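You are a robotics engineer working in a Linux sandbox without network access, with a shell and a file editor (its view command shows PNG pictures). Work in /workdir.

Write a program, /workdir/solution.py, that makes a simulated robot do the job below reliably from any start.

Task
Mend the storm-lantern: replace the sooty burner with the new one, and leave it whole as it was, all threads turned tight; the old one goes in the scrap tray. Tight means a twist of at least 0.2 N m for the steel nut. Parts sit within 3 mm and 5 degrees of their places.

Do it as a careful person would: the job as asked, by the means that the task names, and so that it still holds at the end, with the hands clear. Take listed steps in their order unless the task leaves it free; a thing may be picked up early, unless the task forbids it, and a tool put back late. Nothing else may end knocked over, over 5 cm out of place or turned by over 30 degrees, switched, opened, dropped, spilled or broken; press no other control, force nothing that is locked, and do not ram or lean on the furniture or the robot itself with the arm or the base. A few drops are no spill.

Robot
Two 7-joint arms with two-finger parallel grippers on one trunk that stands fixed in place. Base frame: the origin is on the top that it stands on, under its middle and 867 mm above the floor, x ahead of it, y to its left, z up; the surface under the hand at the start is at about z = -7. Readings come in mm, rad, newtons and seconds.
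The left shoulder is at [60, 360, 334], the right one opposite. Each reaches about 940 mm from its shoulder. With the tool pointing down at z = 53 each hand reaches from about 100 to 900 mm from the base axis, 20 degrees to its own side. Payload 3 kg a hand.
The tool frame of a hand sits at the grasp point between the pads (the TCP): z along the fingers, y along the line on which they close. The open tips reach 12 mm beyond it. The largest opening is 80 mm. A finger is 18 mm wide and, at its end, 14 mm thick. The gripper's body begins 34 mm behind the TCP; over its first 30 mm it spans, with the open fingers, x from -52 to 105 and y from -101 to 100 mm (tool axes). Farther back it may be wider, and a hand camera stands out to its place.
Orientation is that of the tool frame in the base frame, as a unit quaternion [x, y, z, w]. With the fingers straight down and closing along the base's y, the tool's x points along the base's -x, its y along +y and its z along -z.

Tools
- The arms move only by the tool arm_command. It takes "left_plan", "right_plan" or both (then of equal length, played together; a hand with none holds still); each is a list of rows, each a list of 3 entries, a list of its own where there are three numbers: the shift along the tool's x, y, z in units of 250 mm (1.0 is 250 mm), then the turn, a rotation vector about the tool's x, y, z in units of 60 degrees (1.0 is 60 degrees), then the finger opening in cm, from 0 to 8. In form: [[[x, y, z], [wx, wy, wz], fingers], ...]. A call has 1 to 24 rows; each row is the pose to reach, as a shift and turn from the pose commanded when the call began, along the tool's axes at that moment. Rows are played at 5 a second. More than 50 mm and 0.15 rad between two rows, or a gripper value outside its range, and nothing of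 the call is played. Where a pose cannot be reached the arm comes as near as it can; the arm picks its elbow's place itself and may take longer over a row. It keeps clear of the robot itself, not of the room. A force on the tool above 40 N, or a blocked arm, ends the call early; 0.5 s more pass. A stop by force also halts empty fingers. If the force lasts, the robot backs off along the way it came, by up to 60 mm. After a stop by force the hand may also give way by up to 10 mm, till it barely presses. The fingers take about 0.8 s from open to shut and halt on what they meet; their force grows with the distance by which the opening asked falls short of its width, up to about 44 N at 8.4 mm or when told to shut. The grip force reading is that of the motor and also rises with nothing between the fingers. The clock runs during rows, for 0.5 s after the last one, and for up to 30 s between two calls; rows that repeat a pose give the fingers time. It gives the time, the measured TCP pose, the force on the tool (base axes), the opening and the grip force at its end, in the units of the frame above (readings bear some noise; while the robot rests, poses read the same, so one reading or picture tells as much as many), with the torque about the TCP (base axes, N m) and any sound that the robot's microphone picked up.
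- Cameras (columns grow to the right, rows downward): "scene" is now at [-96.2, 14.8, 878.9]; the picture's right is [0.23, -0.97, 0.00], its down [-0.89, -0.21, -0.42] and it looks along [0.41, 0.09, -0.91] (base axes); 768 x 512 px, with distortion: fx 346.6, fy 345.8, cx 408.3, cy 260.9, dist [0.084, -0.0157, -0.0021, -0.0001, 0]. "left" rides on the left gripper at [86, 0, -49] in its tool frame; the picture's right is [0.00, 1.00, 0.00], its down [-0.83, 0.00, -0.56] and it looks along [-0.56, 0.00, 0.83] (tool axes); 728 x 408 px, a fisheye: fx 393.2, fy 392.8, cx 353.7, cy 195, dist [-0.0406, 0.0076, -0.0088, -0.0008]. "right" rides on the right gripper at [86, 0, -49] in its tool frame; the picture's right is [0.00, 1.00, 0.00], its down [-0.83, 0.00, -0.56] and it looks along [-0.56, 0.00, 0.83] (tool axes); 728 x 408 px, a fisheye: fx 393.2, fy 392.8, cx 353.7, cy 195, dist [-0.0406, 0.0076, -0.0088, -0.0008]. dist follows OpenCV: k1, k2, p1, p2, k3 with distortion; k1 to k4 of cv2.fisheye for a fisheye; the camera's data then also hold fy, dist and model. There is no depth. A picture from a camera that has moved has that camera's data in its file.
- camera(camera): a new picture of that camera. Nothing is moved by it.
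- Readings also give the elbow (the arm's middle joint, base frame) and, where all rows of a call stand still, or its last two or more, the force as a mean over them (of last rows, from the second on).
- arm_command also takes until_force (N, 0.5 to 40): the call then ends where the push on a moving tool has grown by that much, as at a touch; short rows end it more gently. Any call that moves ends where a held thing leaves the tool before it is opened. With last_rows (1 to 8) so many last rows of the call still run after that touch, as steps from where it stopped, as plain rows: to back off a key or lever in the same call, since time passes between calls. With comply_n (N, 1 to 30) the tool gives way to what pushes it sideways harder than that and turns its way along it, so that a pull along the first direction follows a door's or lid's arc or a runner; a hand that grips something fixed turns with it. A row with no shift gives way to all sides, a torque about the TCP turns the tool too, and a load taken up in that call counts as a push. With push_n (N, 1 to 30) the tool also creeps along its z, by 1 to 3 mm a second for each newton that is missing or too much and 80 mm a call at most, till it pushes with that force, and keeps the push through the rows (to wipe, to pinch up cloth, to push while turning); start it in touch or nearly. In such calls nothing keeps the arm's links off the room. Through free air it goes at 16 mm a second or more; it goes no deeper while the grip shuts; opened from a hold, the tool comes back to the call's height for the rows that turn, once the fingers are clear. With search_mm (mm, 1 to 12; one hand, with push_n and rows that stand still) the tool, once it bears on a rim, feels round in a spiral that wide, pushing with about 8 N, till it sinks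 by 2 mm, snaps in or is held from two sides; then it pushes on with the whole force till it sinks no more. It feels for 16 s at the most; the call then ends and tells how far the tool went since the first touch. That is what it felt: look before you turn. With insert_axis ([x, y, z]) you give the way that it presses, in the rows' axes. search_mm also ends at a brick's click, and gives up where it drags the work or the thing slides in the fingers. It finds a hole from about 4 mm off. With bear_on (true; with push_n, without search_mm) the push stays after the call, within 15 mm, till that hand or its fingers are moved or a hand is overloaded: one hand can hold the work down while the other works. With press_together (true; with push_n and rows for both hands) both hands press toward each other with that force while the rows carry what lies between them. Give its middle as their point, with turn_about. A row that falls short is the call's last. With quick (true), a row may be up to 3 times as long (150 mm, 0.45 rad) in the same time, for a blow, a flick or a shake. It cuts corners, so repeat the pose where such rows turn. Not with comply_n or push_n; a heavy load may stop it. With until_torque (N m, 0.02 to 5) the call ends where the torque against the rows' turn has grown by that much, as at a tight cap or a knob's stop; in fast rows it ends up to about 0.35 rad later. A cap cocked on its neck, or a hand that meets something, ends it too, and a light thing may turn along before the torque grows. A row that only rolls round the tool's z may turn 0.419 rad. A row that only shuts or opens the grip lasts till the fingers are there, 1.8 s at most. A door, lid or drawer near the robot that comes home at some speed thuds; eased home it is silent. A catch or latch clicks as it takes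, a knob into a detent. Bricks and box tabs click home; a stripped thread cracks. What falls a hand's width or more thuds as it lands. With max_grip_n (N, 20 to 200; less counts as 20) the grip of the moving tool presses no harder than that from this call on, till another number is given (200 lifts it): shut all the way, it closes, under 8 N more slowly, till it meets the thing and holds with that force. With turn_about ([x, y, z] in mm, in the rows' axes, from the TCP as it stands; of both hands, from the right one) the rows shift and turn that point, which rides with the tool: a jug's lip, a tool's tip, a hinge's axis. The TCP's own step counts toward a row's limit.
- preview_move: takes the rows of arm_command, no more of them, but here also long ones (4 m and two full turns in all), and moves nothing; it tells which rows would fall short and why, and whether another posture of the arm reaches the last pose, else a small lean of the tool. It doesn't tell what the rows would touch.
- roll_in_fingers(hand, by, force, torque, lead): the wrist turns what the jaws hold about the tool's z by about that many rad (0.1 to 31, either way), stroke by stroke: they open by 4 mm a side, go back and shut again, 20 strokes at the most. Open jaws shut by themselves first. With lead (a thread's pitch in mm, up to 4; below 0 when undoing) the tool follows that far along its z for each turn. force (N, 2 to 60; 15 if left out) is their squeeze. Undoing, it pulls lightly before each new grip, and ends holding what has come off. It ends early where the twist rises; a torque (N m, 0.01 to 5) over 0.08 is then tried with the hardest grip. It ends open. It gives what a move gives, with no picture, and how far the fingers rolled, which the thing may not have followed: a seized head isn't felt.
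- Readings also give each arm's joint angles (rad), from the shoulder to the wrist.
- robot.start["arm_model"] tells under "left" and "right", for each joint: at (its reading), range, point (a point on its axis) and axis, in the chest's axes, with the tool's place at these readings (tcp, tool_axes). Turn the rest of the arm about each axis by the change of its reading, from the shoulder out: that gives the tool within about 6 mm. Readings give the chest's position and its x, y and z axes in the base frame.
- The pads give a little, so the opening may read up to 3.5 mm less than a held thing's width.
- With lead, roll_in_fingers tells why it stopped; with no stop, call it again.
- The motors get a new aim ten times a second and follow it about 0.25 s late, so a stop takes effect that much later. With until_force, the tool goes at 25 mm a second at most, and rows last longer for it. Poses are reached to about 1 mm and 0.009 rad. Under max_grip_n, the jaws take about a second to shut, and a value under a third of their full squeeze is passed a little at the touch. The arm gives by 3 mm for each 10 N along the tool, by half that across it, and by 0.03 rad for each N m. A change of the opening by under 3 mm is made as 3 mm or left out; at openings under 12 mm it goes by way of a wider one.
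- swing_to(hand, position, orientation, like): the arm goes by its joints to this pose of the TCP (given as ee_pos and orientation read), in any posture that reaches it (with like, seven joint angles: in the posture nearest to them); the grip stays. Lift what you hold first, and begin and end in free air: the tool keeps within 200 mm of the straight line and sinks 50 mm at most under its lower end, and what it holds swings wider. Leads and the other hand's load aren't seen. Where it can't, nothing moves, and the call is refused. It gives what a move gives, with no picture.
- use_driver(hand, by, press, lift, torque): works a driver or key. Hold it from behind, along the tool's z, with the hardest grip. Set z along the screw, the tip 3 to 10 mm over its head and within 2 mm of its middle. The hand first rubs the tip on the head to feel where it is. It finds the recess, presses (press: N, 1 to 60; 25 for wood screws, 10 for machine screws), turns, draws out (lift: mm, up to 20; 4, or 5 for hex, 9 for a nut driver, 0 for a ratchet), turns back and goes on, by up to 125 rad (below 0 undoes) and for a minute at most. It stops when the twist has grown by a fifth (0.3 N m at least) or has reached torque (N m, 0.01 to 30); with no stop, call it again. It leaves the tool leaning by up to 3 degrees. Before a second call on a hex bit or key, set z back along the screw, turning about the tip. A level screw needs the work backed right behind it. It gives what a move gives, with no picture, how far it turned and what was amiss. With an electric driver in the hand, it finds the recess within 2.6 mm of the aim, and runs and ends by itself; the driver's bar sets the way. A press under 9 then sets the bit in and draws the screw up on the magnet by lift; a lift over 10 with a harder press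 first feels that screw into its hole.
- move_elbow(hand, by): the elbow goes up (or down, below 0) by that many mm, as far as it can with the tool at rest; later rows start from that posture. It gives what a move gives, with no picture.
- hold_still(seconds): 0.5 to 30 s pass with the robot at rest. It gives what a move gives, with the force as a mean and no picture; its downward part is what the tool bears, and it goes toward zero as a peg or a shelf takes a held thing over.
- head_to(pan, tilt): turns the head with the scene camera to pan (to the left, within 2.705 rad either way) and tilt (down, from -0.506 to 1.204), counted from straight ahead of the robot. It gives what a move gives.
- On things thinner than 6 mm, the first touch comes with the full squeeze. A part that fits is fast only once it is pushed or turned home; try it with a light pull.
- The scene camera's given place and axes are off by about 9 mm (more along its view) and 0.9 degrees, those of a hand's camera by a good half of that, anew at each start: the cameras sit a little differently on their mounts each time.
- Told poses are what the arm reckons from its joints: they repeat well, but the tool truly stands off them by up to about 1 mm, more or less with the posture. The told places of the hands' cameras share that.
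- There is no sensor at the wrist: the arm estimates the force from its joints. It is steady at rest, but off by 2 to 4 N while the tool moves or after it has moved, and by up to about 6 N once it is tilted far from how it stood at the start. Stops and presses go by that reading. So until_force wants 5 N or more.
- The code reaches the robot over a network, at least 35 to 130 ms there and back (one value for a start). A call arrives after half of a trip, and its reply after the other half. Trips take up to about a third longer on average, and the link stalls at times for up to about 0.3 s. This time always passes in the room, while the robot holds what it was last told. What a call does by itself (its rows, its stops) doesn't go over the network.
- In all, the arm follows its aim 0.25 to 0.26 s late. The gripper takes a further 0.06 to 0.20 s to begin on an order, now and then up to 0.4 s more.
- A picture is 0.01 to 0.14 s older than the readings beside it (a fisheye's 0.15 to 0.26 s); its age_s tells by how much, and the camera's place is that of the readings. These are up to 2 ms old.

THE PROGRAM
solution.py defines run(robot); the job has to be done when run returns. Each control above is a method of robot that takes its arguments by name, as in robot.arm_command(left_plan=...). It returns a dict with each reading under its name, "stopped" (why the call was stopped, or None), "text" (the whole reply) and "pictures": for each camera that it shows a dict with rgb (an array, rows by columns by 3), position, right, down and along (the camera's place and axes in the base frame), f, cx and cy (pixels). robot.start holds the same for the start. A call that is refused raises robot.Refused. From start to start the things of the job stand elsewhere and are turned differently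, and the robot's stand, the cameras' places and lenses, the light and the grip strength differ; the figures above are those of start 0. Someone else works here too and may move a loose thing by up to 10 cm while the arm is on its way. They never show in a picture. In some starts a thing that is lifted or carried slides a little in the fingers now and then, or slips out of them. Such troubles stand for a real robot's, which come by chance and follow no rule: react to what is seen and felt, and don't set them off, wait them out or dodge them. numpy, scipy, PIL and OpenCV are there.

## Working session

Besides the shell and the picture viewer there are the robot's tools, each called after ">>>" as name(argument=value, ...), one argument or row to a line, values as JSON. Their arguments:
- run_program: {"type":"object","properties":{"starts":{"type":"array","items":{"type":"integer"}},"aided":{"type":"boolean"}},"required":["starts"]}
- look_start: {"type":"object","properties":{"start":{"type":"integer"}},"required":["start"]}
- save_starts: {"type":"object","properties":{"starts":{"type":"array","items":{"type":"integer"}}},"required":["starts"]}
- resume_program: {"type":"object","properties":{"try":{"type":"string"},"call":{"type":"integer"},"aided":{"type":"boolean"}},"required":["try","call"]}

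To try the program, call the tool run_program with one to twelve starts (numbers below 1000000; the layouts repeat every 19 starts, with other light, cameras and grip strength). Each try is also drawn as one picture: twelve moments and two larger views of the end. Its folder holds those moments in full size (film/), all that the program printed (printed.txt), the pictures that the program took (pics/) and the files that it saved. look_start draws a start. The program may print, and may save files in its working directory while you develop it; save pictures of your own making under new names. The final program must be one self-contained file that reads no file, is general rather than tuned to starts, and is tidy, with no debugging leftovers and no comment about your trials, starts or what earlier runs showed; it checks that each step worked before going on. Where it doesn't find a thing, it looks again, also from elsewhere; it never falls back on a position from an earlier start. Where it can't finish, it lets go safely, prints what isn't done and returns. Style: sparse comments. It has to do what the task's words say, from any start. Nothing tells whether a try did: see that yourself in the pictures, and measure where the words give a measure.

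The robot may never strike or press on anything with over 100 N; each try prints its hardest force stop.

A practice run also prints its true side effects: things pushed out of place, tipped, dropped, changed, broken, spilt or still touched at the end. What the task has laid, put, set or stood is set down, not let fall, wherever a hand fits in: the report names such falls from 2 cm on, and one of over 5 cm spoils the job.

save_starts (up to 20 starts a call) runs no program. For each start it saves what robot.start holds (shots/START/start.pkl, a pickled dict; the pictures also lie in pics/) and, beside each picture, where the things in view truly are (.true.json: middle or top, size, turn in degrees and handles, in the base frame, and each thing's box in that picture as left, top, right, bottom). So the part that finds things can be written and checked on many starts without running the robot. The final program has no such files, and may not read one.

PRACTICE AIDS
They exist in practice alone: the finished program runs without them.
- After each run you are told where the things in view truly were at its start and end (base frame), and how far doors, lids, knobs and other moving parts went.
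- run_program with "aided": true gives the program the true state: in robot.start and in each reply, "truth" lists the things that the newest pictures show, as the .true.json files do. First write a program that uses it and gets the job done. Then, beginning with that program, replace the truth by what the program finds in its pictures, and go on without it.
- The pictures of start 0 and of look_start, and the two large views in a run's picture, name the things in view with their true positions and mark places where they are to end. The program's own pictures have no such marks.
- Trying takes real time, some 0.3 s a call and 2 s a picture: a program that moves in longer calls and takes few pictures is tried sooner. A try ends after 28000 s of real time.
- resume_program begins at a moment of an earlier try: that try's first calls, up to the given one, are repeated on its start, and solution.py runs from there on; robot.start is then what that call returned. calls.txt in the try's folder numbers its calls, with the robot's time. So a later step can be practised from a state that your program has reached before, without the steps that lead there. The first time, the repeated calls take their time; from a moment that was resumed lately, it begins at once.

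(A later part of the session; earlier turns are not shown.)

```bash
cd /workdir && cat dev/mock.py && cat dev/mk.sh && cat build.sh && wc -l src/*.py
```

```text
import pickle, sys, json, glob, time
exec(''.join(open('src/'+f).read() for f in ('a_geom.py','b_vision.py','c_arm.py','d_job.py')))
np.set_printoptions(precision=0, suppress=True, linewidth=200)
class Mock:
    class Refused(Exception): pass
    def __init__(s, n):
        s.start=pickle.load(open(f'shots/{n}/start.pkl','rb')); s.rep=dict(s.start); s.t=0; s.calls=0; s.pics=0
        s.T={}
        for f in glob.glob(f'shots/{n}/pics/*.true.json'):
            d=json.load(open(f)); d=d if isinstance(d,list) else d.get('things',d)
            for t in d: s.T[t['name']]=t
    def arm_command(s, left_plan=None, right_plan=None, until_force=None, **k):
        side='left' if left_plan else 'right'; rows=left_plan or right_plan; s.calls+=1; s.t+=.6+.2*len(rows)
        P=frame(s.rep[side+'_ee_pos'],Rotation.from_quat(s.rep[side+'_orientation']).as_rotvec(degrees=True)); Q=P
        for r in rows:
            N=P@frame(np.array(r[0])*250,np.array(r[1])*60); d,a=apart(Q,N); rv=rotvec(inv(Q)@N)
            assert d<=50 and (a<8.59 or a<24 and norm(rv[:2])<.05),(d,a,rv); Q=N
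        if until_force==7 and abs(P[2,3]-Q[2,3]-40)<.1: Q=raised(Q,16)
        s.rep[side+'_ee_pos']=Q[:3,3]; s.rep[side+'_orientation']=Rotation.from_matrix(Q[:3,:3]).as_quat()
        g=round(rows[-1][2]*10); s.rep[side+'_grip_width']=g+14 if g in (12,51,41,19) else g
        s.rep['stopped']='as much as was asked' if until_force==7 else None; s.rep['text']=''
        s.rep[side+'_ft_torque']=[0,0,.4*(g==12 and rows[-1][1][2]>.05)]
        return s.rep
    def preview_move(s, **k): assert len(list(k.values())[0])<=24; return dict(text='')
    def camera(s, camera): s.pics+=1; return s.start
    def hold_still(s, **k): return s.rep
    def swing_to(s, hand, position, orientation, like): s.rep[hand+'_ee_pos']=position; s.rep[hand+'_orientation']=orientation; s.rep[hand+'_joint angles']=like; return s.rep
    def move_elbow(s, **k): return s.rep
def fit(*a,**k): pass
def match(*a,**k): return 1
def find(views, thing, *a, **k):
    if thing.pose is None:
        if thing.name=='scrap tray': t=M.T['scrap']; thing.pose=frame(np.array(t.get('top',t.get('centre')))-UP*4,UP*t['yaw'])
        else:
            t,h=(M.T['red lantern tank'],92.7) if thing.name=='lantern' else (M.T['new burner'],23)
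            thing.pose=frame(t['centre'],UP*t['yaw'])@frame(turn=(0,t['tilt'],0))@frame(-UP*h)
    return 1
def track(*a,**k): return 1
def chart(s, views, scene, lantern):
    import os
    if os.path.exists(f'dev/bench_{n}.pkl'):
        b=pickle.load(open(f'dev/bench_{n}.pkl','rb')); vars(s).update(b if isinstance(b,dict) else vars(b)); return
    s.top=lantern.world[2,3]; s.table=s.top-9; s.board=frame(lantern.world[:3,3]); s.bare=~ON_ROBOT&(GRID[...,0]<500)
Bench.chart=chart
og,ol=Arm.grip,Arm.let_go
def tell(a,w,p):
    pitch=np.degrees(np.arcsin(a.aim[2,0])); m='%s%s:%s%s p%.0f'%(a.side[0],w,p.name[:4],a.aim[:2,3],pitch)+(' t%.0f'%p.tilt if p.tilt>3 else '')
    if out and out[-1][0]==m: out[-1][1]+=1
    else: out.append([m,1])
Arm.grip=lambda a,p,*x:(tell(a,'+',p),og(a,p,*x))[1]; Arm.let_go=lambda a,h:(tell(a,'-',a.load),ol(a,h))[1]
import os
if os.environ.get('FAST'):
    THREAD_=THREAD
    def fast_unscrew(j,nut):
        if nut.base is j.lantern: nut.turns=0; nut.wind(0)
        return ou(j,nut)
    ou,ord_=Repair.unscrew,Repair.run_down; Repair.unscrew=fast_unscrew
    def fast_run(j,nut):
        if nut.base is j.lantern: nut.turns=5.5; nut.wind(0)
        return ord_(j,nut)
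    Repair.run_down=fast_run
if os.environ.get('DBG'):
    ogr=Handler.grasps
    def gr(j,part,pose):
        f=ogr(j,part,pose)
        if part.name.startswith(os.environ['DBG']): print('  grasps',pose[:3,3],' '.join('%s%d/%d:%.0f'%(k[0].side[0],k[1],k[2],v[0]) for k,v in sorted(f.items(),key=lambda kv:kv[1][0])[:12]))
        return f
    Handler.grasps=gr; TRIES=4
if os.environ.get('SPOT'):
    osa=Handler.set_aside
    def sa(j,part,onward=None):
        if part.name.startswith(os.environ['SPOT']):
            arm,points,best=part.base,j.obstacles(),{}
            for cost,pose in j.spare_places(part,0):
                h=pose@inv(part.pose); e=j.effort(arm,h)
                if e==np.inf: continue
                c=[cost,e,j.crowding(arm,h,part.gap,points),sum(60/(1+hand_gaps(*hand,carry(pose,part.cloud)).min()) for hand in j.booked)]
                k=tuple(pose[:2,3].round())
                if sum(c)<best.get(k,[1e9])[0]: best[k]=[sum(c),*c,hand_gaps(h,part.gap,j.bench.clutter).min(),arm.link_gap(h,j.bench.clutter),arm.link_gap(h,points[len(TRUNK):]),j.bench.overhang(pose[:2,3])]
            for k,v in sorted(best.items(),key=lambda kv:kv[1][0])[:14]: print(np.array(k),np.array(v))
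            raise SystemExit
        return osa(j,part,onward)
    Handler.set_aside=sa
for n in map(int,sys.argv[1:]):
    M=Mock(n); out=[]; t0=time.time()
    try: run(M)
    finally: print(n,'cpu %.0f robot %.0f calls %d pics %d'%(time.time()-t0,M.t,M.calls,M.pics),' '.join(m.replace(' p0','').replace(' p-0','').replace('.','')+('x%d'%c if c>1 else '') for m,c in out))
#!/bin/bash
cd /workdir; rm -f /tmp/mock_*; export OMP_NUM_THREADS=1 OPENBLAS_NUM_THREADS=1
printf '%s\n' "$@" | xargs -P2 -I{} sh -c 'FAST=1 python3 dev/mock.py {} > /tmp/mock_{}.txt 2>&1'
for n in "$@"; do tail -n 4 /tmp/mock_$n.txt | sed 's/\[ */[/g; s/  */ /g; s/[lr]+:[a-z ]*\[[-0-9 ]*\] //g' | cut -c1-700; done
#!/bin/sh
cd /workdir; cat src/a_geom.py src/b_vision.py src/c_arm.py src/d_job.py "$@" > solution.py; python -m py_compile solution.py
  261 src/a_geom.py
  395 src/b_vision.py
  230 src/c_arm.py
  718 src/d_job.py
 1604 total
```

```bash
cd /workdir && cat src/a_geom.py src/c_arm.py
```

```text
"""Mend the storm-lantern: open it, swap the sooty burner for the new one, close it tight.

Lengths are in mm, angles in degrees, poses are 4 x 4 matrices.
"""
from contextlib import suppress
from functools import partial
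from itertools import groupby, product
from operator import itemgetter

import cv2
import numpy as np
from numpy.linalg import inv, norm
from scipy.ndimage import binary_erosion, gaussian_filter1d, maximum_filter1d
from scipy.spatial import ConvexHull
from scipy.spatial.distance import cdist
from scipy.spatial.transform import Rotation

UP = np.array([0., 0., 1.])
FIRST = itemgetter(0)


class Setback(Exception):
    """A step went wrong in a way that another try may put right."""


class Failure(Exception):
    """The job cannot be finished."""


# ---------------------------------------------------------------- geometry

def frame(place=(0, 0, 0), turn=(0, 0, 0)):
    pose = np.eye(4)
    pose[:3, :3] = cv2.Rodrigues(np.radians(np.array(turn, float)))[0]
    pose[:3, 3] = place
    return pose


def carry(pose, points):
    return np.asarray(points, float) @ pose[:3, :3].T + pose[:3, 3]


def raised(pose, height):
    return frame(UP * height) @ pose


def backed(pose, distance):
    return pose @ frame(-UP * distance)


def turned(pose, angle):
    """The pose turned about the vertical through its own origin."""
    return frame(pose[:3, 3], UP * angle) @ frame(-pose[:3, 3]) @ pose


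def hand_pose(place, yaw=0, pitch=0):
    """Fingers down; a positive pitch lifts the camera's side of the hand."""
    return frame(place, UP * yaw) @ frame(turn=(0, 180 + pitch, 0))


def unit(v):
    return v / (norm(v, axis=-1, keepdims=True) + 1e-12)


def bearing(v):
    return np.degrees(np.arctan2(v[1], v[0]))


def wrap(angle, span=360):
    return (angle + span / 2) % span - span / 2


def swing(a, b):
    """The shortest turn that takes direction a to direction b."""
    axis = np.cross(a, b)
    return unit(axis) * bearing((a @ b, norm(axis)))


def rotvec(pose):
    return Rotation.from_matrix(pose[:3, :3]).as_rotvec(degrees=True)


def apart(a, b):
    """Distance and angle between two poses."""
    return norm(a[:3, 3] - b[:3, 3]), norm(rotvec(inv(a) @ b))


# ---------------------------------------------------------------- shapes

class Solid:
    """A convex piece; its paint names the kind of edge that it shows in a picture."""

    def __init__(self, paint, points, corners=None):
        self.paint, self.points = paint, np.array(points, float)
        corners = self.points if corners is None else corners
        self.middle = self.points.mean(0)
        self.size = norm(self.points - self.middle, axis=1).max()
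        opaque = paint not in ('glass', 'bore') and np.ptp(corners, axis=0).min() > 0.01
        self.faces = np.unique(ConvexHull(corners).equations.round(4), axis=0) if opaque else None
        rng = np.random.default_rng(0)
        a, b = rng.choice(corners, (2, int(3 * self.size)))
        self.cloud = np.r_[corners, a + (b - a) * rng.random((len(a), 1))]

    def cut(self, points, eye):
        """Which of the points it hides from the eye, and which it stands behind."""
        hit, front = np.zeros((2, len(points)), bool)
        if self.faces is None:
            return hit, front
        rays = unit(eye - points)
        off = self.middle - points
        near = (off ** 2).sum(1) - (off * rays).sum(1) ** 2 < self.size ** 2
        if near.any():
            slope = rays[near] @ self.faces[:, :3].T
            t = -(points[near] @ self.faces[:, :3].T + self.faces[:, 3]) / (slope + 1e-12)
            leave = np.where(slope > 0, t, 1e9).min(1)
            hit[near] = np.where(slope < 0, t, -1e9).max(1) < leave - 0.05
            front[near] = leave > 0.4
        return hit & front, hit & ~front


def lathe(paint, *profile, x=0.):
    a = np.radians(np.arange(0, 360, 5))
    rings = np.array([np.c_[x + r * np.cos(a), r * np.sin(a), z + 0 * a] for r, z in profile])
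    return Solid(paint, rings.reshape(-1, 3), rings[:, ::3].reshape(-1, 3))


def box(paint, xs, ys, zs):
    return Solid(paint, [(x, y, z) for x in xs for y in ys for z in zs])


def prism(paint, xs, *section):
    return Solid(paint, [(x, y, z) for x in xs for y, z in section])


def burner(paint, wick):
    return [lathe(paint, (16.5, 10), (16.5, 26.65)), lathe(paint, (8.3, 0), (8.3, 10)),
            lathe(paint, (16.9, 26.65), (14.8, 30), (10.9, 35.5), (5.6, 39)), lathe(wick, (4, 39), (4, 46))]


POSTS = (55, -55)
THREAD = 6  # turns of 1 mm that a nut makes on its post
TANK = [lathe('red', (68.8, 0), (70.9, 8), (71.8, 18), (71.3, 28), (63.5, 39.2)), lathe(None, (32, 39.2), (32, 49)),
        lathe('brass', (34.3, 57.8)), lathe('hollow', (31, 57.8)), lathe('dark', (10.5, 49.05)),
        *[lathe('post', (3, 39.2), (3, 184.5), (2, 185.5), x=x) for x in POSTS],
        *[lathe('steel', (7.5, 154.3), (7.5, 159.3), x=x) for x in POSTS]]
HOOD = [box('red', (-69, 69), (-26.7, 26.7), (8.1, 14)), lathe('red', (32.8, 0), (32.8, 14)),
        lathe('red', (17, 14), (17, 34)), lathe('red', (22.1, 35.9), (16, 38.9), (8, 43)),
        *[lathe('hole', (4.15, 14.05), x=x) for x in POSTS]]
NUT = [lathe('steel', (13.5, 4), (13.5, 15)), lathe('steel', (8, 0), (8, 4)),
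       *[lathe('face', (13.5, z)) for z in (3.98, 15.02)],
       *[lathe('dark', (3.1, z)) for z in (-.05, 15.05)] * 3]  # the bore counts thrice: it tells the two sides apart
CHIMNEY = [lathe('glass', (27.9, 0), (27.9, 110)), lathe('bore', (25.1, 0), (25.1, 110)), lathe('rim', (27.9, 110))]
TRAY = [box('blue', (-48, 48), (-38, 38), (1, 4)),
        *[box('blue', (46.5 * s, 49.2 * s), (-39.2, 39.2), (0, 21.5)) for s in (1, -1)],
        *[box('blue', (-49.2, 49.2), (36.5 * s, 39.2 * s), (0, 21.5)) for s in (1, -1)]]
STAND = [lathe('brown', (26, 0), (26, 14)), lathe('dark', (9.5, 14.05))]
BOARD = box(None, (-88, 88), (-310, 310), (-9, 0)).points
FINGER = [box('white', (8.75,), (9.41, 14.49), (-5, 10.08)), box('dark', (-8.75, 8.75), (0.07, 9.41), (-5, 9.93)),
          prism('white', (9.5,), (14.77, -5), (28.08, -25), (18.18, -25), (9.41, -5)),
          box(None, (-8, 8), (9, 13), (-5, 10)), prism(None, (-9, 9), (0, -6), (14, -6), (0, -25), (26, -25))]


class Body:
    """Solids at a pose in the frame of what carries them; without a base, in the room."""

    def __init__(self, solids, pose, base=None, height=0.):
        self.solids, self.pose, self.base, self.height = solids, pose, base, height

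    @property
    def world(self):
        return world_of(self.base) @ self.pose

    @property
    def centre(self):
        return carry(self.world, UP * self.height)

    def attach(self, base):
        self.pose, self.base = inv(world_of(base)) @ self.world, base

    def nudge(self, step):
        pivot = carry(self.pose, UP * self.height)
        self.pose = frame(pivot + step[:3], step[3:]) @ frame(-pivot) @ self.pose


def world_of(base):
    return np.eye(4) if base is None else base.world


class Thing(Body):
    """A thing of the job; a round one can rest at any of the given tilts."""

    def __init__(self, name, solids, height=0., tilts=None):
        super().__init__(solids, None, None, height)
        self.name, self.round, self.tilts, self.lost = name, bool(tilts), tilts or (0,), True
        self.paint, self.cloud = solids[0].paint, np.concatenate([solid.cloud for solid in solids])
        self.radius, self.top = norm(self.cloud[:, :2], axis=1).max(), self.cloud[:, 2].max()
        self.dropped, self.fumbles = False, 0

    @property
    def points(self):
        return carry(self.world, self.cloud)

    @property
    def bulk(self):
        return carry(self.world, self.solids[0].middle)

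    @property
    def tilt(self):
        return norm(swing(UP, self.world[:3, 2]))

    def resting(self, tilt, yaw):
        """Its pose on a level top, with its bulk over the origin."""
        pose = frame(turn=UP * yaw) @ frame(turn=(0, tilt, 0))
        pose[:3, 3] = -np.r_[carry(pose, self.solids[0].middle)[:2], carry(pose, self.cloud)[:, 2].min()]
        return pose

    def rests(self):
        return [self.resting(tilt, yaw) for tilt in self.tilts
                for yaw in (range(0, 180, 15) if not self.round else range(0, 360, 30) if tilt % 180 else (0,))]

    def spread(self, shift, rise):
        """How far a fit may move it while it rests."""
        lying = 25 < self.tilt < 155
        return shift, shift, rise, .01 + 2 * lying, .01 + 2 * lying, 2 * shift if lying or not self.round else .01


class Part(Thing):
    """A part of the lantern. It is gripped at `height` from straight above, else at `waist`;
    it comes to rest at `seat` on its `home` and is free of it `depth` higher."""

    def __init__(self, name, solids, home, seat, depth, height, waist, width, gap, squeeze=30, tilts=None):
        super().__init__(name, solids, height, tilts)
        self.home, self.seat, self.depth, self.waist = home, frame(seat), depth, waist
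        self.width, self.gap, self.squeeze = width, gap, squeeze

    @property
    def goal(self):
        return self.home.world @ self.seat

    @property
    def seated(self):
        off = (self.world - self.goal)[:3, 3]
        return norm(off[:2]) < 4 and -9 < off[2] < 4.5 and self.tilt < 6


class Nut(Part):
    """A nut; its seat is the start of the thread, and `turns` tells how far down that it is."""

    def __init__(self, home, x):
        super().__init__('nut', NUT, home, (x, 0, 165.5 + THREAD), 14, 15.5, 15.5, 26, 36, tilts=(0, 90, 180))
        self.turns = THREAD

    @property
    def sunk(self):
        return np.clip((self.seat - self.pose)[2, 3], 0, THREAD)

    def wind(self, turns):
        self.turns += turns
        self.pose = raised(self.seat, -np.clip(self.turns, 0, THREAD))


# ---------------------------------------------------------------- arms

# The hand as blocks in the tool's frame: middle, half size, corner radius. The first is a finger.
HAND = np.array([(0, 7.25, -12, 9.5, 7.25, 22.5, 0), (0, 0, -44, 23, 101, 10, 8), (0, 0, -82, 32, 103, 28, 15),
                 (-38, 0, -64, 14, 17, 19, 0), (86, 0, -54, 20, 16, 24, 0), (50, 0, -70, 30, 9, 15, 0),
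                 (0, 0, -123, 45, 45, 13, 45), (0, 0, -215, 90, 90, 80, 90)])
CORNERS = np.concatenate([block[:3] + block[3:6] * list(product((-1, 1), repeat=3)) for block in HAND])
# The wrist and forearm as rows of balls: distance up the forearm, sideways spread, radius.
LINKS = (0, 85, 66), (90, 70, 62), (180, 40, 65)
# The robot's two pedestals and its mast.
TRUNK = np.concatenate([lathe(None, *((r, z) for z in range(0, 450, 25))).points[::4] + (x, y, 0)
                        for x, y, r in ((60, 360, 68), (60, -360, 68), (0, 0, 40))])


def hand_gaps(pose, opening, points, blocks=HAND):
    """The distance from each block of the hand to the nearest of the points."""
    local = carry(inv(pose), points)
    local = np.r_[local[(np.abs(local[:, :2]) < 170).all(1) & (local[:, 2] < 150)], [(0, 0, 500)]]
    local = np.repeat(local[None], len(blocks), 0)
    local[0, :, 1] = np.abs(local[0, :, 1]) - opening / 2 - .665 * np.clip(-5 - local[0, :, 2], 0, 20)
    out = np.abs(local - blocks[:, None, :3]) - blocks[:, None, 3:6]
    side = norm(np.maximum(out[..., :2] + blocks[:, None, 6:], 0), axis=2) - blocks[:, 6:]
    return np.hypot(np.maximum(side, 0), np.maximum(out[..., 2], 0)).min(1)


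def laden(points):
    """The hand's blocks and one more round the points of its load."""
    return np.r_[HAND, [(*(points.max(0) + points.min(0)) / 2, *np.ptp(points, axis=0) / 2, 0)]]


class Arm:
    def __init__(self, robot, side):
        self.robot, self.side, self.sign = robot, side, 1 if side == 'left' else -1
        self.shoulder = np.array([60., 360 * self.sign, 334])
        self.rest, self.parked = hand_pose((380, 770 * self.sign, 450), 40 * self.sign), False
        self.read(robot.start)
        self.aim, self.gap, self.load, self.grasp = self.world, 80, None, None
        self.target, self.refused = self.rest, []
        picture = robot.start['pictures'][side]
        told = frame(picture['position'], rotvec(np.array([picture[k] for k in ('right', 'down', 'along')]).T))
        self.camera = Body([], inv(self.world) @ told, self)

    def read(self, reply):
        turn = Rotation.from_quat(reply[self.side + '_orientation']).as_rotvec(degrees=True)
        self.world = frame(reply[self.side + '_ee_pos'], turn)
        self.opening, self.joints = reply[self.side + '_grip_width'], reply[self.side + '_joint angles']
        self.twist, self.elbow = reply[self.side + '_ft_torque'][2], reply[self.side + '_elbow'] - self.shoulder

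    def posture(self, pose):
        """With the elbow up: the wrist's centre from the shoulder, the forearm's way, the way on to the hand."""
        axis = pose[:3, 2]
        wrist = pose[:3, 3] - 207 * axis - self.shoulder
        offset = outward = unit(wrist * (1, 1, 0))
        for _ in range(3):
            centre = wrist - 88 * offset
            span = norm(centre)
            dip = np.arccos(min((span ** 2 + 47624) / (785.6 * span), 1)) + .21 - np.arcsin(centre[2] / span)
            forearm = unit(centre * (1, 1, 0)) * np.cos(dip) - UP * np.sin(dip)
            offset = unit(forearm + outward - axis * (axis @ (forearm + outward)))
        return centre, forearm, offset

    def strain(self, pose):
        """How awkward the pose is; infinite where it is out of reach."""
        centre, forearm, offset = self.posture(pose)
        span, roll = norm(centre), wrap(bearing(-offset @ pose[:3, :2]) + 45 * self.sign)
        across = unit(np.array([-centre[1], centre[0], 0]))
        kinked = pose[:3, 2] @ np.cross(across, forearm) < .4 * abs(pose[:3, 2] @ across) - .15
        cramped = norm(backed(pose, 90)[:2, 3] - self.shoulder[:2] * (1, -1)) < max(215 - pose[2, 3] / 6, 180)
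        fold = 209 - np.hypot(norm(centre[:2]), max(centre[2], 0))
        if kinked or cramped or fold > 0 or span > 712 or abs(roll) > 148:
            return np.inf
        return ((span - 450) / 240) ** 4 + 10 * np.exp(fold / 20) + (roll / 150) ** 4 + 6 * norm(pose[:2, 2])

    def link_gap(self, pose, points):
        centre, forearm, offset = self.posture(pose)
        sides = np.outer((-1, 0, 1), np.cross(pose[:3, 2], offset))
        return min(cdist(self.shoulder + centre - up * forearm + spread * sides, points).min(initial=1e3) - radius
                   for up, spread, radius in LINKS)

    def polar(self, pose):
        lean, out = swing(-UP, pose[:3, 2]), pose[:3, 3] - self.shoulder
        yaw, middle = bearing(-(frame(turn=-lean) @ pose)[:3, 0]), bearing(out) - 45 * self.sign
        return np.array([norm(out[:2]), bearing(out), pose[2, 3], *lean[:2], middle + wrap(yaw - middle)])

    def path(self, start, *goals, step=45, turn=8):
        """Poses that lead round the arm's own base and keep the wrist within its range."""
        poses = []
        for a, b in zip((start,) + goals, goals):
            first, last, farthest = self.polar(a), self.polar(b), max(a[0, 3], b[0, 3], 400)
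            count, excess = 1, 1
            while excess >= 1:
                count = int(np.ceil(count * excess))
                leg = [a]
                for radius, azimuth, z, *lean, yaw in np.linspace(first, last, count + 1)[1:]:
                    x, y, _ = carry(frame(self.shoulder, UP * azimuth), (radius, 0, 0))
                    leg.append(frame((min(x, farthest), y, z), (*lean, 0)) @ hand_pose((0, 0, 0), yaw))
                excess = (np.array([apart(p, q) for p, q in zip(leg, leg[1:])]) / (step, turn)).max() - 1e-6
            poses += leg[1:]
        return poses

    def plan(self, poses):
        moves = [inv(self.aim) @ pose for pose in poses]
        return {self.side + '_plan': [[(m[:3, 3] / 250).tolist(), (rotvec(m) / 60).tolist(), self.gap / 10] for m in moves]}

    def can_reach(self, *goals):
        try:
            reply = self.robot.preview_move(**self.plan(self.path(self.aim, *goals, step=180, turn=45)))
        except self.robot.Refused:
            return False
        return 'fall short' not in reply['text']

    def refuse(self, trouble):
        self.refused.append(self.target)
        raise Setback(trouble)

    def play(self, poses, **options):
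        """Run through the poses; tell whether an expected touch ended it."""
        for k in range(0, len(poses), 24):
            rows = poses[k:k + 24]
            reply = self.robot.arm_command(**self.plan(rows), **options)
            self.read(reply)
            trouble = reply['stopped'] or ('a pose was out of reach' if 'out of reach' in reply['text'] else '')
            touched = 'as much as was asked' in trouble
            if touched:
                way = unit(rows[-1][:3, 3] - self.aim[:3, 3])
                self.aim = frame(way * (way @ (self.world - rows[-1])[:3, 3])) @ rows[-1]
            else:
                self.aim = self.world if trouble else rows[-1]
            if self.load and self.opening < self.load.width - 5:
                raise Setback(f'the {self.load.name} left the fingers')
            if touched:
                return True
            if trouble:
                self.refuse(trouble)
        return False

    def move(self, *goals, step=45, turn=8, **options):
        return self.play(self.path(self.aim, *goals, step=step, turn=turn) + [goals[-1]], **options)

    def repose(self, pose, like):
        """Go to a pose close by, in the posture nearest to these joint angles."""
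        with suppress(self.robot.Refused):
            reply = self.robot.swing_to(hand=self.side, position=pose[:3, 3].tolist(), like=[float(q) for q in like],
                                        orientation=Rotation.from_matrix(pose[:3, :3]).as_quat().tolist())
            self.read(reply)
            self.aim = self.world if reply['stopped'] else pose

    def straighten(self, leeway):
        """Bring the elbow back over the line from the shoulder to the wrist."""
        out = unit(self.posture(self.aim)[0] * (1, 1, 0))
        if abs(self.joints[2]) > leeway:
            if self.strain(raised(self.aim, 30)) < np.inf:
                self.move(raised(self.aim, 30))
            for stages in range(int(abs(self.joints[2]) / .9) + 1, 0, -1):
                like = np.array(self.joints)
                like[[0, 2]] += ((-self.sign * np.radians(bearing(out)), 0) - like[[0, 2]]) / stages
                self.repose(self.aim, like)
        if abs(self.joints[2]) > .9 and abs(np.cross(out, self.elbow)[2]) > 130:
            self.refuse('the arm would have to twist')

    def draw_back(self):
        """Go straight back and up, away from the tall things at the far side of the table."""
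        shift = np.array([min(380 - self.aim[0, 3], 0), 0, max(450 - self.aim[2, 3], 0)])
        self.play([frame(shift * k / 12) @ self.aim for k in range(1, 13)])

    def tuck(self):
        """Turn the shoulder out of the other arm's way."""
        self.repose(self.rest, (.6, -.5, -1.25, 1.9, -.45, 1.45, .2))
        self.parked = True

    def creep(self, goal, step=5):
        """A slow move on which nothing should be met."""
        start = self.aim
        if self.move(goal, step=step, until_force=12):
            self.move(start, step=10)
            self.refuse('the hand met something')

    def settle(self, goal):
        """Come down to a pose in steps, taking out the error that the joints' friction leaves."""
        for height in (6, 3, 0):
            self.move(raised(goal, height))
            error = (self.world - self.aim)[:3, 3]
            self.aim = frame(error) @ self.aim
            if norm(error[:2]) < .3:
                break

    def revolve(self, angle, rise=0., turn=23.8):
        """Turn about the vertical through the grasp point."""
        count = int(abs(angle) / (turn if self.aim[2, 2] < -.9999 else min(turn, 8))) + 1
        poses = [raised(turned(self.aim, angle * k / count), rise * k / count) for k in range(1, count + 1)]
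        self.play(poses + poses[-1:])

    def fingers(self, gap, **options):
        self.gap = gap
        self.play([self.aim] * 2, **options)

    def grip(self, part, squeeze=None):
        gap = self.gap
        self.fingers(part.width - 14, max_grip_n=squeeze or part.squeeze)
        if not -3.5 < self.opening - part.width < (16 if part.lost else 3.5):
            self.fingers(gap)
            raise Setback(f'the fingers did not close on the {part.name}')

    def hold(self, part):
        part.attach(self)
        if part.round:
            part.pose = part.pose @ frame(turn=UP * (bearing(part.pose[1]) - 90))
        part.pose[1, 3] = 0
        self.load, self.grasp, part.dropped = part, part.pose, False

    def let_go(self, home):
        part, self.load = self.load, None
        part.attach(home)
        if part.tilt < 10:
            part.nudge(np.r_[0, 0, 0, swing(part.pose[:3, 2], UP)])
        self.fingers(float(np.clip(self.opening + 8, part.gap, 80)))

    def recover(self):
        """After a setback: give up a load that is gone, and let go of what isn't a load."""
        if self.load and self.opening < self.load.width - 5:
            self.load.lost = self.load.dropped = True
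            self.let_go(None)
        if self.load is None and self.gap < self.opening - 3:
            self.fingers(min(self.opening + 10, 80))
            self.move(backed(self.aim, 36), step=15)

    def snap(self):
        return View(self.robot.camera(camera=self.side)['pictures'][self.side], self.world, self.camera, self.opening)
```

```bash
cd /workdir && sed -n 1,400p src/d_job.py
```

```text
# ---------------------------------------------------------------- handling

SURE = 0.36  # the share of its outline that a thing has to show
STEEP = -.55  # the fingers point down by at least this much
TRIES = 20


class Handler:
    """Finds things, takes parts and puts them down."""

    def __init__(self, robot, things):
        self.arms, self.things, self.bench = [Arm(robot, 'left'), Arm(robot, 'right')], things, Bench()
        self.active, self.booked = self.arms[0], []
        self.misfit = self.detours = 0

    @property
    def scene(self):
        return [thing for thing in self.things if not thing.lost and not getattr(thing.base, 'lost', False)]

    def others(self, thing):
        return [other for other in self.things if other.base is thing or other in self.scene and other is not thing]

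    def obstacles(self, *but):
        """Points on the robot and on things; as hands come from above, the space under a thing counts too."""
        clouds = [thing.points for thing in self.scene if thing not in but and thing.base not in self.arms]
        return np.concatenate([TRUNK] + [points[::1 + 2 * bool(drop)] - UP * drop for points in clouds
                                         for drop in np.arange(0, max(points[:, 2].min() - 30, 1), 40)])

    def effort(self, arm, pose):
        if pose[2, 2] > STEEP or any(max(apart(pose, other)) < 25 for other in arm.refused):
            return np.inf
        return arm.strain(pose) + (arm is not self.active)

    def crowding(self, arm, pose, gap, points):
        corners = carry(pose, np.r_[CORNERS, list(product((-9.5, 9.5), (-gap / 2 - 20, gap / 2 + 20), (10.5,)))])
        gaps = np.r_[hand_gaps(pose, gap, points), (corners[:, 2] - self.bench.level(corners[:, :2])).min()]
        if gaps.min() < 1.2:
            return np.inf
        links = arm.link_gap(pose, points[len(TRUNK):])
        clutter = min(*hand_gaps(pose, gap, self.bench.clutter), arm.link_gap(pose, self.bench.clutter))
        if links < -12 or clutter < 3 and self.bench.overhang(pose[:2, 3]) > 150:
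            return np.inf
        return (4 / gaps).sum() + 20 * np.exp(-links / 9) + 18 * np.exp(-clutter / 22) + 45 * (clutter < 3)

    def choose(self, options, gap, points):
        """Of options (extra cost, arm, hand pose), the one of least cost in all, with that cost."""
        best = np.inf, None, None
        rated = [(extra + self.effort(arm, pose), arm, pose) for extra, arm, pose in options if extra < np.inf]
        for cost, arm, pose in sorted(rated, key=FIRST):
            if cost >= best[0]:
                break
            cost += self.crowding(arm, pose, gap, points)
            if cost < best[0]:
                best = cost, arm, pose
        return best

    def travel(self, arm, goal, target=None):
        """With the other arm parked, go to the goal; a target is where the hand is to go from there."""
        self.active, arm.parked, arm.target = arm, False, goal if target is None else target
        for other in self.arms:
            if other is not arm:
                self.park(other)
        far = self.cross(arm, goal)
        arm.straighten(.35 if far else .9)
        if far and not arm.can_reach(goal, arm.target):
            arm.refuse('the arm cannot get there')
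        if max(apart(arm.aim, goal)) > 2:
            arm.move(goal, step=30 if hand_gaps(goal, arm.gap, self.bench.clutter).min() > 8 else 8)

    def park(self, arm):
        if not arm.parked:
            self.cross(arm, arm.rest)
            arm.tuck()

    def cross(self, arm, goal):
        """Go up and over to above the goal, no higher than things demand; tell whether that was far."""
        things, blocks = self.obstacles(), laden(carry(arm.load.pose, arm.load.cloud)) if arm.load else HAND
        points = np.r_[things, self.bench.clutter]
        way = max(apart(raised(arm.aim, (goal - arm.aim)[2, 3]), goal))
        if way < 4:
            return False
        least = 240 if len(self.scene) < len(self.things) else 170 if way > 60 else -np.inf
        z = max(min(arm.aim[2, 3], goal[2, 3]), least + (arm.load.height if arm.load else 0))
        while True:
            up, over = (raised(pose, max(z - pose[2, 3], 0)) for pose in (arm.aim, goal))
            if z > 380 or all(hand_gaps(pose, arm.gap, points, blocks).min() > 14
                              and arm.link_gap(pose, things[len(TRUNK):]) > 25 for pose in arm.path(up, over, step=20)):
                break
            z += 20
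        for pose in (up, over):
            if max(apart(arm.aim, pose)) > 2:
                arm.move(pose, step=30 if arm.load else 45)
        return way > 20

    def survey(self, shift=0):
        views = []
        for arm in sorted(self.arms, key=lambda arm: arm is not self.active):
            for y in () if arm.load else (160, 480) if arm is self.active else (480, 160):
                self.travel(arm, hand_pose((344 + 50 * abs(shift), y * arm.sign + 70 * shift, 390), 25 * shift, 30))
                views.append(arm.snap())
        return views

    def look_at(self, thing):
        """A picture from close by of where the thing is thought to be, if a free hand can take one."""
        target, others = np.r_[thing.centre[:2], thing.points[:, 2].max()], self.others(thing)
        hidden = partial(masked, thing.points[::12], bodies=[other for other in others if other.base is not thing])
        options = []
        for arm, yaw, pitch, distance in product(self.arms, range(0, 360, 20), (-20, 0, 25, 50), (130, 185, 240)):
            pose = backed(hand_pose(target, yaw, pitch), distance)
            if not arm.load and self.effort(arm, pose) < np.inf:
                options.append((distance / 30 + 15 * hidden((pose @ arm.camera.pose)[:3, 3]).mean(), arm, pose))
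        _, arm, pose = self.choose(options, 80, self.obstacles(thing))
        if arm is None:
            return []
        arm.gap = 80
        self.travel(arm, pose)
        return [arm.snap()]

    def locate(self, thing, views=None):
        """Look for a thing where it was last, then all over the table; only a close look settles it."""
        for shift in (0, 1, -1):
            dismissed, enough = [thing.bulk] if thing.fumbles == 5 and not shift else [], SURE + .07 * (not shift)
            for _ in range(4):
                if thing.pose is not None:
                    place, close = thing.bulk, self.look_at(thing)
                    seen = close and find(close, thing, self.others(thing), self.bench, dismissed) > enough
                    if seen and norm(thing.bulk - place) < 60:
                        thing.lost = False
                        if isinstance(thing, Part) and thing.seated:
                            thing.attach(thing.home)
                        return
                    dismissed.append(place)
                    if seen:
                        continue
                views = views or self.survey(shift)
                if not find(views, thing, self.others(thing), self.bench, dismissed):
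                    thing.pose = None
            views = None
        raise Failure(f'the {thing.name} was not found')

    def watch(self, arm, thing):
        """Bring what the hand holds, a thing and what it stands on up to date with a new picture."""
        views = [arm.snap()]
        if arm.load and not arm.load.lost:
            self.follow_load(views, arm.load)
        if thing.base is None:
            self.follow(views, thing)
        elif thing is not arm.load:
            self.follow(views, thing.base)
            if not isinstance(thing, Nut):
                thing.pose = frame((*thing.pose[:2, 3], thing.seat[2, 3]))
            if track(views, thing, thing.spread(1, 2 if isinstance(thing, Nut) else .1), self.scene) < SURE / 2:
                self.lose(thing)
                raise Setback(f'the {thing.name} is not in its place')

    @staticmethod
    def lose(part):
        part.attach(None)
        part.lost = True

    def follow(self, views, thing):
        if in_sight(views, thing, self.scene) < 40:
            return
        before, rise = thing.pose, 2
        if thing.solids is TANK and abs(self.bench.top - before[2, 3]) < 5:
            thing.pose, rise = raised(before, self.bench.top - before[2, 3]), .1
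        score = track(views, thing, thing.spread(3, rise), self.scene)
        if isinstance(thing, Nut):
            this_side_up, thing.pose = thing.pose, thing.pose @ frame(2 * thing.solids[0].middle, (180, 0, 0))
            if track(views, thing, thing.spread(3, rise), self.scene) < score + .05:
                thing.pose = this_side_up
        if score < SURE:
            thing.lost, thing.pose = True, before
            if find(views, thing, self.others(thing), self.bench) < SURE:
                thing.pose = before
            raise Setback(f'the {thing.name} is not where it was')
        if max(apart(before, thing.pose)) > 8:
            raise Setback(f'the {thing.name} has moved')

    def follow_load(self, views, part):
        """A held part may slide down, or swivel between the pads."""
        held, down = part.pose, -part.base.world[2, :3] * (1, 0, 1)
        best = SURE / 2, held
        for angle in sorted(range(-90, 91, 15), key=abs):
            for slide, swivel in product((0, 4, 8), (6,) if angle else (.3, 6)):
                part.pose = frame(down * slide, (0, angle, 0)) @ held
                spread = 4, .1, 2 if part.paint == 'glass' else 4, .3, swivel, .3 if part.round else 4
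                score = track(views, part, spread, self.scene) * min(in_sight(views, part, self.scene) / 90, 1)
                doubt = (slide + swivel) / 150 + (apart(held, part.pose)[1] > 8) / 12
                best = max(best, (score - doubt, part.pose), key=FIRST)
            if best[0] > SURE:
                break
        part.pose = best[1]
        if apart(held, part.pose)[1] > 8:
            raise Setback(f'the {part.name} has turned in the fingers')

    def grasps(self, part, pose, gone=()):
        """For each arm and way of holding the part at that pose: the least cost and the hand's pose."""
        points, found = np.r_[self.obstacles(part, *gone), carry(pose, part.cloud)], {}
        floor = carry(pose, part.cloud)[:, 2].min()
        if not part.round:
            ways = [(0,), (180,)]
        elif abs(pose[2, 2]) > .95:
            ways = [range(0, 360, 6)]
        else:
            ways = [bearing(pose[2]) + np.array([0, 180])]
        for (way, spins), bend in product(enumerate(ways), range(-180, 180, 10)):
            hands = [pose @ hand_pose(UP * (part.waist if bend else part.height), spin, bend) for spin in spins]
            hands = [raised(hand, max(floor + 2 - carry(hand, CORNERS[:8])[:, 2].min(), 0)) for hand in hands]
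            for arm in self.arms:
                cost, _, hand = self.choose([(0, arm, hand) for hand in hands], part.gap, points)
                if hand is not None:
                    found[arm, bend, way] = cost, hand
        return found

    def set_down_tilts(self, part, grasp):
        """The tilts at which a part can be set down from that grasp, the most upright first."""
        grasp = frame(turn=UP * (90 - bearing(grasp[:, 1]))) @ grasp
        tilts = (90,) if part.lost else part.tilts
        hands = {s * tilt: part.resting(s * tilt, 0) @ grasp for tilt in tilts for s in (1, -1)}
        return [tilt for tilt, hand in hands.items() if hand[2, 2] < STEEP and carry(hand, CORNERS)[:, 2].min() > 1.2]

    def best_grasp(self, part, onward):
        """One of the onward grasps if that is handy, else one from which the part can be set down better."""
        options = []
        detour = 20 + 8 * self.detours + min((cost for cost, _ in onward.values()), default=0)
        for key, (cost, hand) in self.grasps(part, part.world).items():
            if key in onward:
                options.append((cost + onward[key][0], key, hand))
            for tilt in self.set_down_tilts(part, inv(part.world) @ hand)[:1]:
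                options.append((cost + detour + abs(tilt), key, hand))
        return min(options, key=FIRST, default=(0, None, None))[1:]

    def take(self, part, onward=None):
        self.unload()
        part.fumbles += 1
        if part.fumbles > 2 and part.fumbles % 2 and part.width < 40:
            arm = self.fish(part)
        else:
            key, hand = self.best_grasp(part, onward or {})
            if not key:
                self.make_way(part)
                part.lost = part.base is None and part.fumbles == 2
                self.stuck(f'no hand can get at the {part.name}')
            arm = key[0]
            self.close_in(arm, part, hand)
        arm.grip(part)
        self.lift(arm, part)
        part.fumbles = 0

    def fish(self, part):
        """Bring the fingers round the bulk of a small part, however it lies; it counts as lost till it is put down."""
        place, gap = part.bulk, part.gap + 8
        hands = [hand_pose(place, yaw, pitch) for yaw in range(0, 360, 10) for pitch in (0, 20, -20, 40)]
        options = [(2 * rise + 6 * abs(hand[:3, 1] @ part.world[:3, 2]), arm, raised(hand, rise))
                   for arm, hand, rise in product(self.arms, hands, range(0, 16, 2))]
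        _, arm, hand = self.choose(options, gap, self.obstacles(part))
        self.lose(part)
        if arm is None:
            self.stuck(f'no hand can get at the {part.name}')
        arm.gap = gap
        self.travel(arm, backed(hand, 45), hand)
        arm.creep(hand)
        arm.refused.append(hand)
        part.pose = frame(place - UP * part.radius) @ part.resting(90, bearing(hand[:3, 1]) + 90)
        return arm

    def unload(self):
        for arm in self.arms:
            if arm.load:
                self.set_aside(arm.load)

    def make_way(self, part):
        """Move a bigger part that keeps the hands from this one."""
        near = [other for other in self.others(part) if isinstance(other, Part) and other.base is None
                and other.width > part.width and norm((other.bulk - part.bulk)[:2]) < 130]
        grasps = self.grasps(part, part.world, near)
        if len(grasps) > len(self.grasps(part, part.world)):
            self.book(part, part.world, grasps)
            self.take(min(near, key=lambda other: norm(other.bulk - part.bulk) - other.width))
            self.unload()

    def stuck(self, trouble):
        """With no way left, those that were given up get another chance."""
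        for arm in self.arms:
            arm.refused.clear()
        raise Setback(trouble)

    def close_in(self, arm, part, hand):
        """Bring the open fingers round the part, looking from above what it stands on and from close by."""
        grasp, arm.gap = inv(part.world) @ hand, part.gap
        above = part.base.top - carry(part.pose, UP * part.height)[2] if part.base else 0
        for rise in (above + 5, 0) if above > 10 else (0,):
            self.travel(arm, raised(backed(part.world @ grasp, 36), rise), part.world @ grasp)
            self.watch(arm, part)
        arm.settle(backed(part.world @ grasp, 22))
        arm.creep(part.world @ grasp)

    def lift(self, arm, part):
        """Draw the gripped part up, and see that what it sat on stays behind."""
        home, start = part.base, arm.aim
        arm.hold(part)
        arm.move(raised(start, part.depth + 4) if home else raised(backed(start, 24), 8), step=4 if home else 8)
        views = [arm.snap()] if home else []
        if in_sight(views, home, self.scene) > 40 and track(views, home, home.spread(3, .1), self.scene) < SURE:
            arm.move(start, step=4)
            self.release(arm, home)
            raise Setback(f'the {part.name} did not come free')

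    def spare_places(self, part, tilt):
        """Poses for the part on free wood on or near the board, with their costs."""
        room = self.bench.room(self.others(part))
        spots, space = GRID[::5, ::5].reshape(-1, 2), room[::5, ::5].ravel()
        edge, foot = self.bench.overhang(spots), max(part.width, part.top * bool(tilt)) / 2
        costs = (norm(spots - part.centre[:2], axis=1) / 120 + (edge.clip(0) / 50) ** 1.5
                 + (25 + .7 * part.top + part.radius - space).clip(0) / 15)
        free = (spots[:, 0] > 170 + np.abs(spots[:, 1]).clip(0, 360) / 3) & (np.minimum(space, np.abs(edge)) > foot + 9)
        rests = [part.resting(tilt, yaw) for yaw in range(0, 360, 30)]
        for k, rest in product(np.flatnonzero(free)[costs[free].argsort()[:180]], rests):
            pose = frame((*spots[k], self.bench.level(spots[k]))) @ rest
            if sample(room, cells(carry(pose, part.cloud))[None]).min() > 10:
                yield costs[k] + apart(pose, part.world)[1] / 400, pose

    def retake_cost(self, part, pose, takers):
        """How awkward it would be to take the part from that pose; a lying one so that it can be stood up."""
        tilt = round(norm(swing(UP, pose[:3, 2])))
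        hands = [pose @ hand_pose(UP * (part.waist if bend else part.height), spin, bend)
                 for bend in {share * tilt for share in (0, .4, -.4, .8, -.8)}
                 for spin in range(0, 360, 45 if part.round and not tilt else 180)]
        options = [(extra, arm, hand) for arm, extra in takers.items() for hand in hands]
        return min(self.choose(options, part.gap, self.obstacles(part))[0], 80)

    def book(self, part, pose, grasps):
        """Keep other parts away from the room that this one and its best grasp need at that pose."""
        for _, hand in sorted(grasps.values(), key=FIRST)[:1]:
            self.booked.append((part, hand, laden(carry(inv(hand) @ pose, part.cloud))))

    def best_place(self, part, arm, grasp, takers):
        """The cost and pose of the best place for a part that is held like that and is to be taken again."""
        points, best = self.obstacles(part), (np.inf, None)
        for tilt in self.set_down_tilts(part, grasp):
            for cost, pose in self.spare_places(part, tilt) if 1.5 * abs(tilt) < best[0] else ():
                cost += 1.5 * abs(tilt)
                if cost < best[0]:
                    cost += self.choose([(0, arm, pose @ grasp)], part.gap, points)[0]
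                if cost < best[0]:
                    cost += sum(60 / (1 + hand_gaps(hand, other.gap, carry(pose, part.cloud), blocks).min())
                                for other, hand, blocks in self.booked if other is not part)
                if cost < best[0]:
                    cost += self.retake_cost(part, pose, dict.fromkeys(self.arms, 0) if tilt else takers) / 2
                if cost < best[0]:
                    best = cost, pose
        return best

    def set_aside(self, part, onward=None):
        """Put the held part where it can be taken again: by the same hand, or by one with an onward grasp."""
        arm = part.base
        takers = {key[0]: cost for key, (cost, _) in sorted((onward or {}).items(), key=lambda item: -item[1][0])}
        takers = {taker: cost - min(takers.values()) for taker, cost in takers.items()} or {arm: 0}
        _, pose = self.best_place(part, arm, inv(part.pose), takers)
        if pose is None:
            part.pose = arm.grasp  # the table will right a part that has swivelled
            self.stuck(f'there is no room for the {part.name}')
        self.detours += 1
        self.set_down(part, pose @ inv(part.pose), None)

    def set_down(self, part, hand, home):
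        """Lower the part till it bears on the table or the tray."""
        arm, place = part.base, inv(world_of(home)) @ hand @ part.pose
        self.travel(arm, raised(hand, 70), hand)
        self.watch(arm, home or part)
        hand = world_of(home) @ place @ inv(part.pose)
        arm.move(raised(hand, 24), step=20)
        if not arm.move(raised(hand, -16), step=1.8, until_force=7):
            arm.refuse(f'nothing took the weight of the {part.name}')
        # A touch that comes early by the same height twice in a row is the table's after all.
        before, self.misfit = self.misfit, arm.world[2, 3] - hand[2, 3]
        if self.misfit > 3 and abs(self.misfit - before) > 2 and not part.lost:
            arm.move(raised(arm.aim, 20), step=10)
            arm.refuse(f'something lies under the {part.name}')
        self.release(arm, None)

    def release(self, arm, home):
        part = arm.load
        arm.let_go(home)
        arm.move(backed(arm.aim, 36), step=15)
        if not part.lost:
            self.watch(arm, part)


# ---------------------------------------------------------------- the job

TIGHT = 0.22  # N m


class Repair(Handler):
    def __init__(self, robot):
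        lantern = self.lantern = Thing('lantern', TANK, 160)
        self.tray, self.nuts = Thing('scrap tray', TRAY), [Nut(lantern, x) for x in POSTS]
        self.hood = Part('hood', HOOD, lantern, (0, 0, 151.5), 26, 16.5, 16.5, 65, 80)
```

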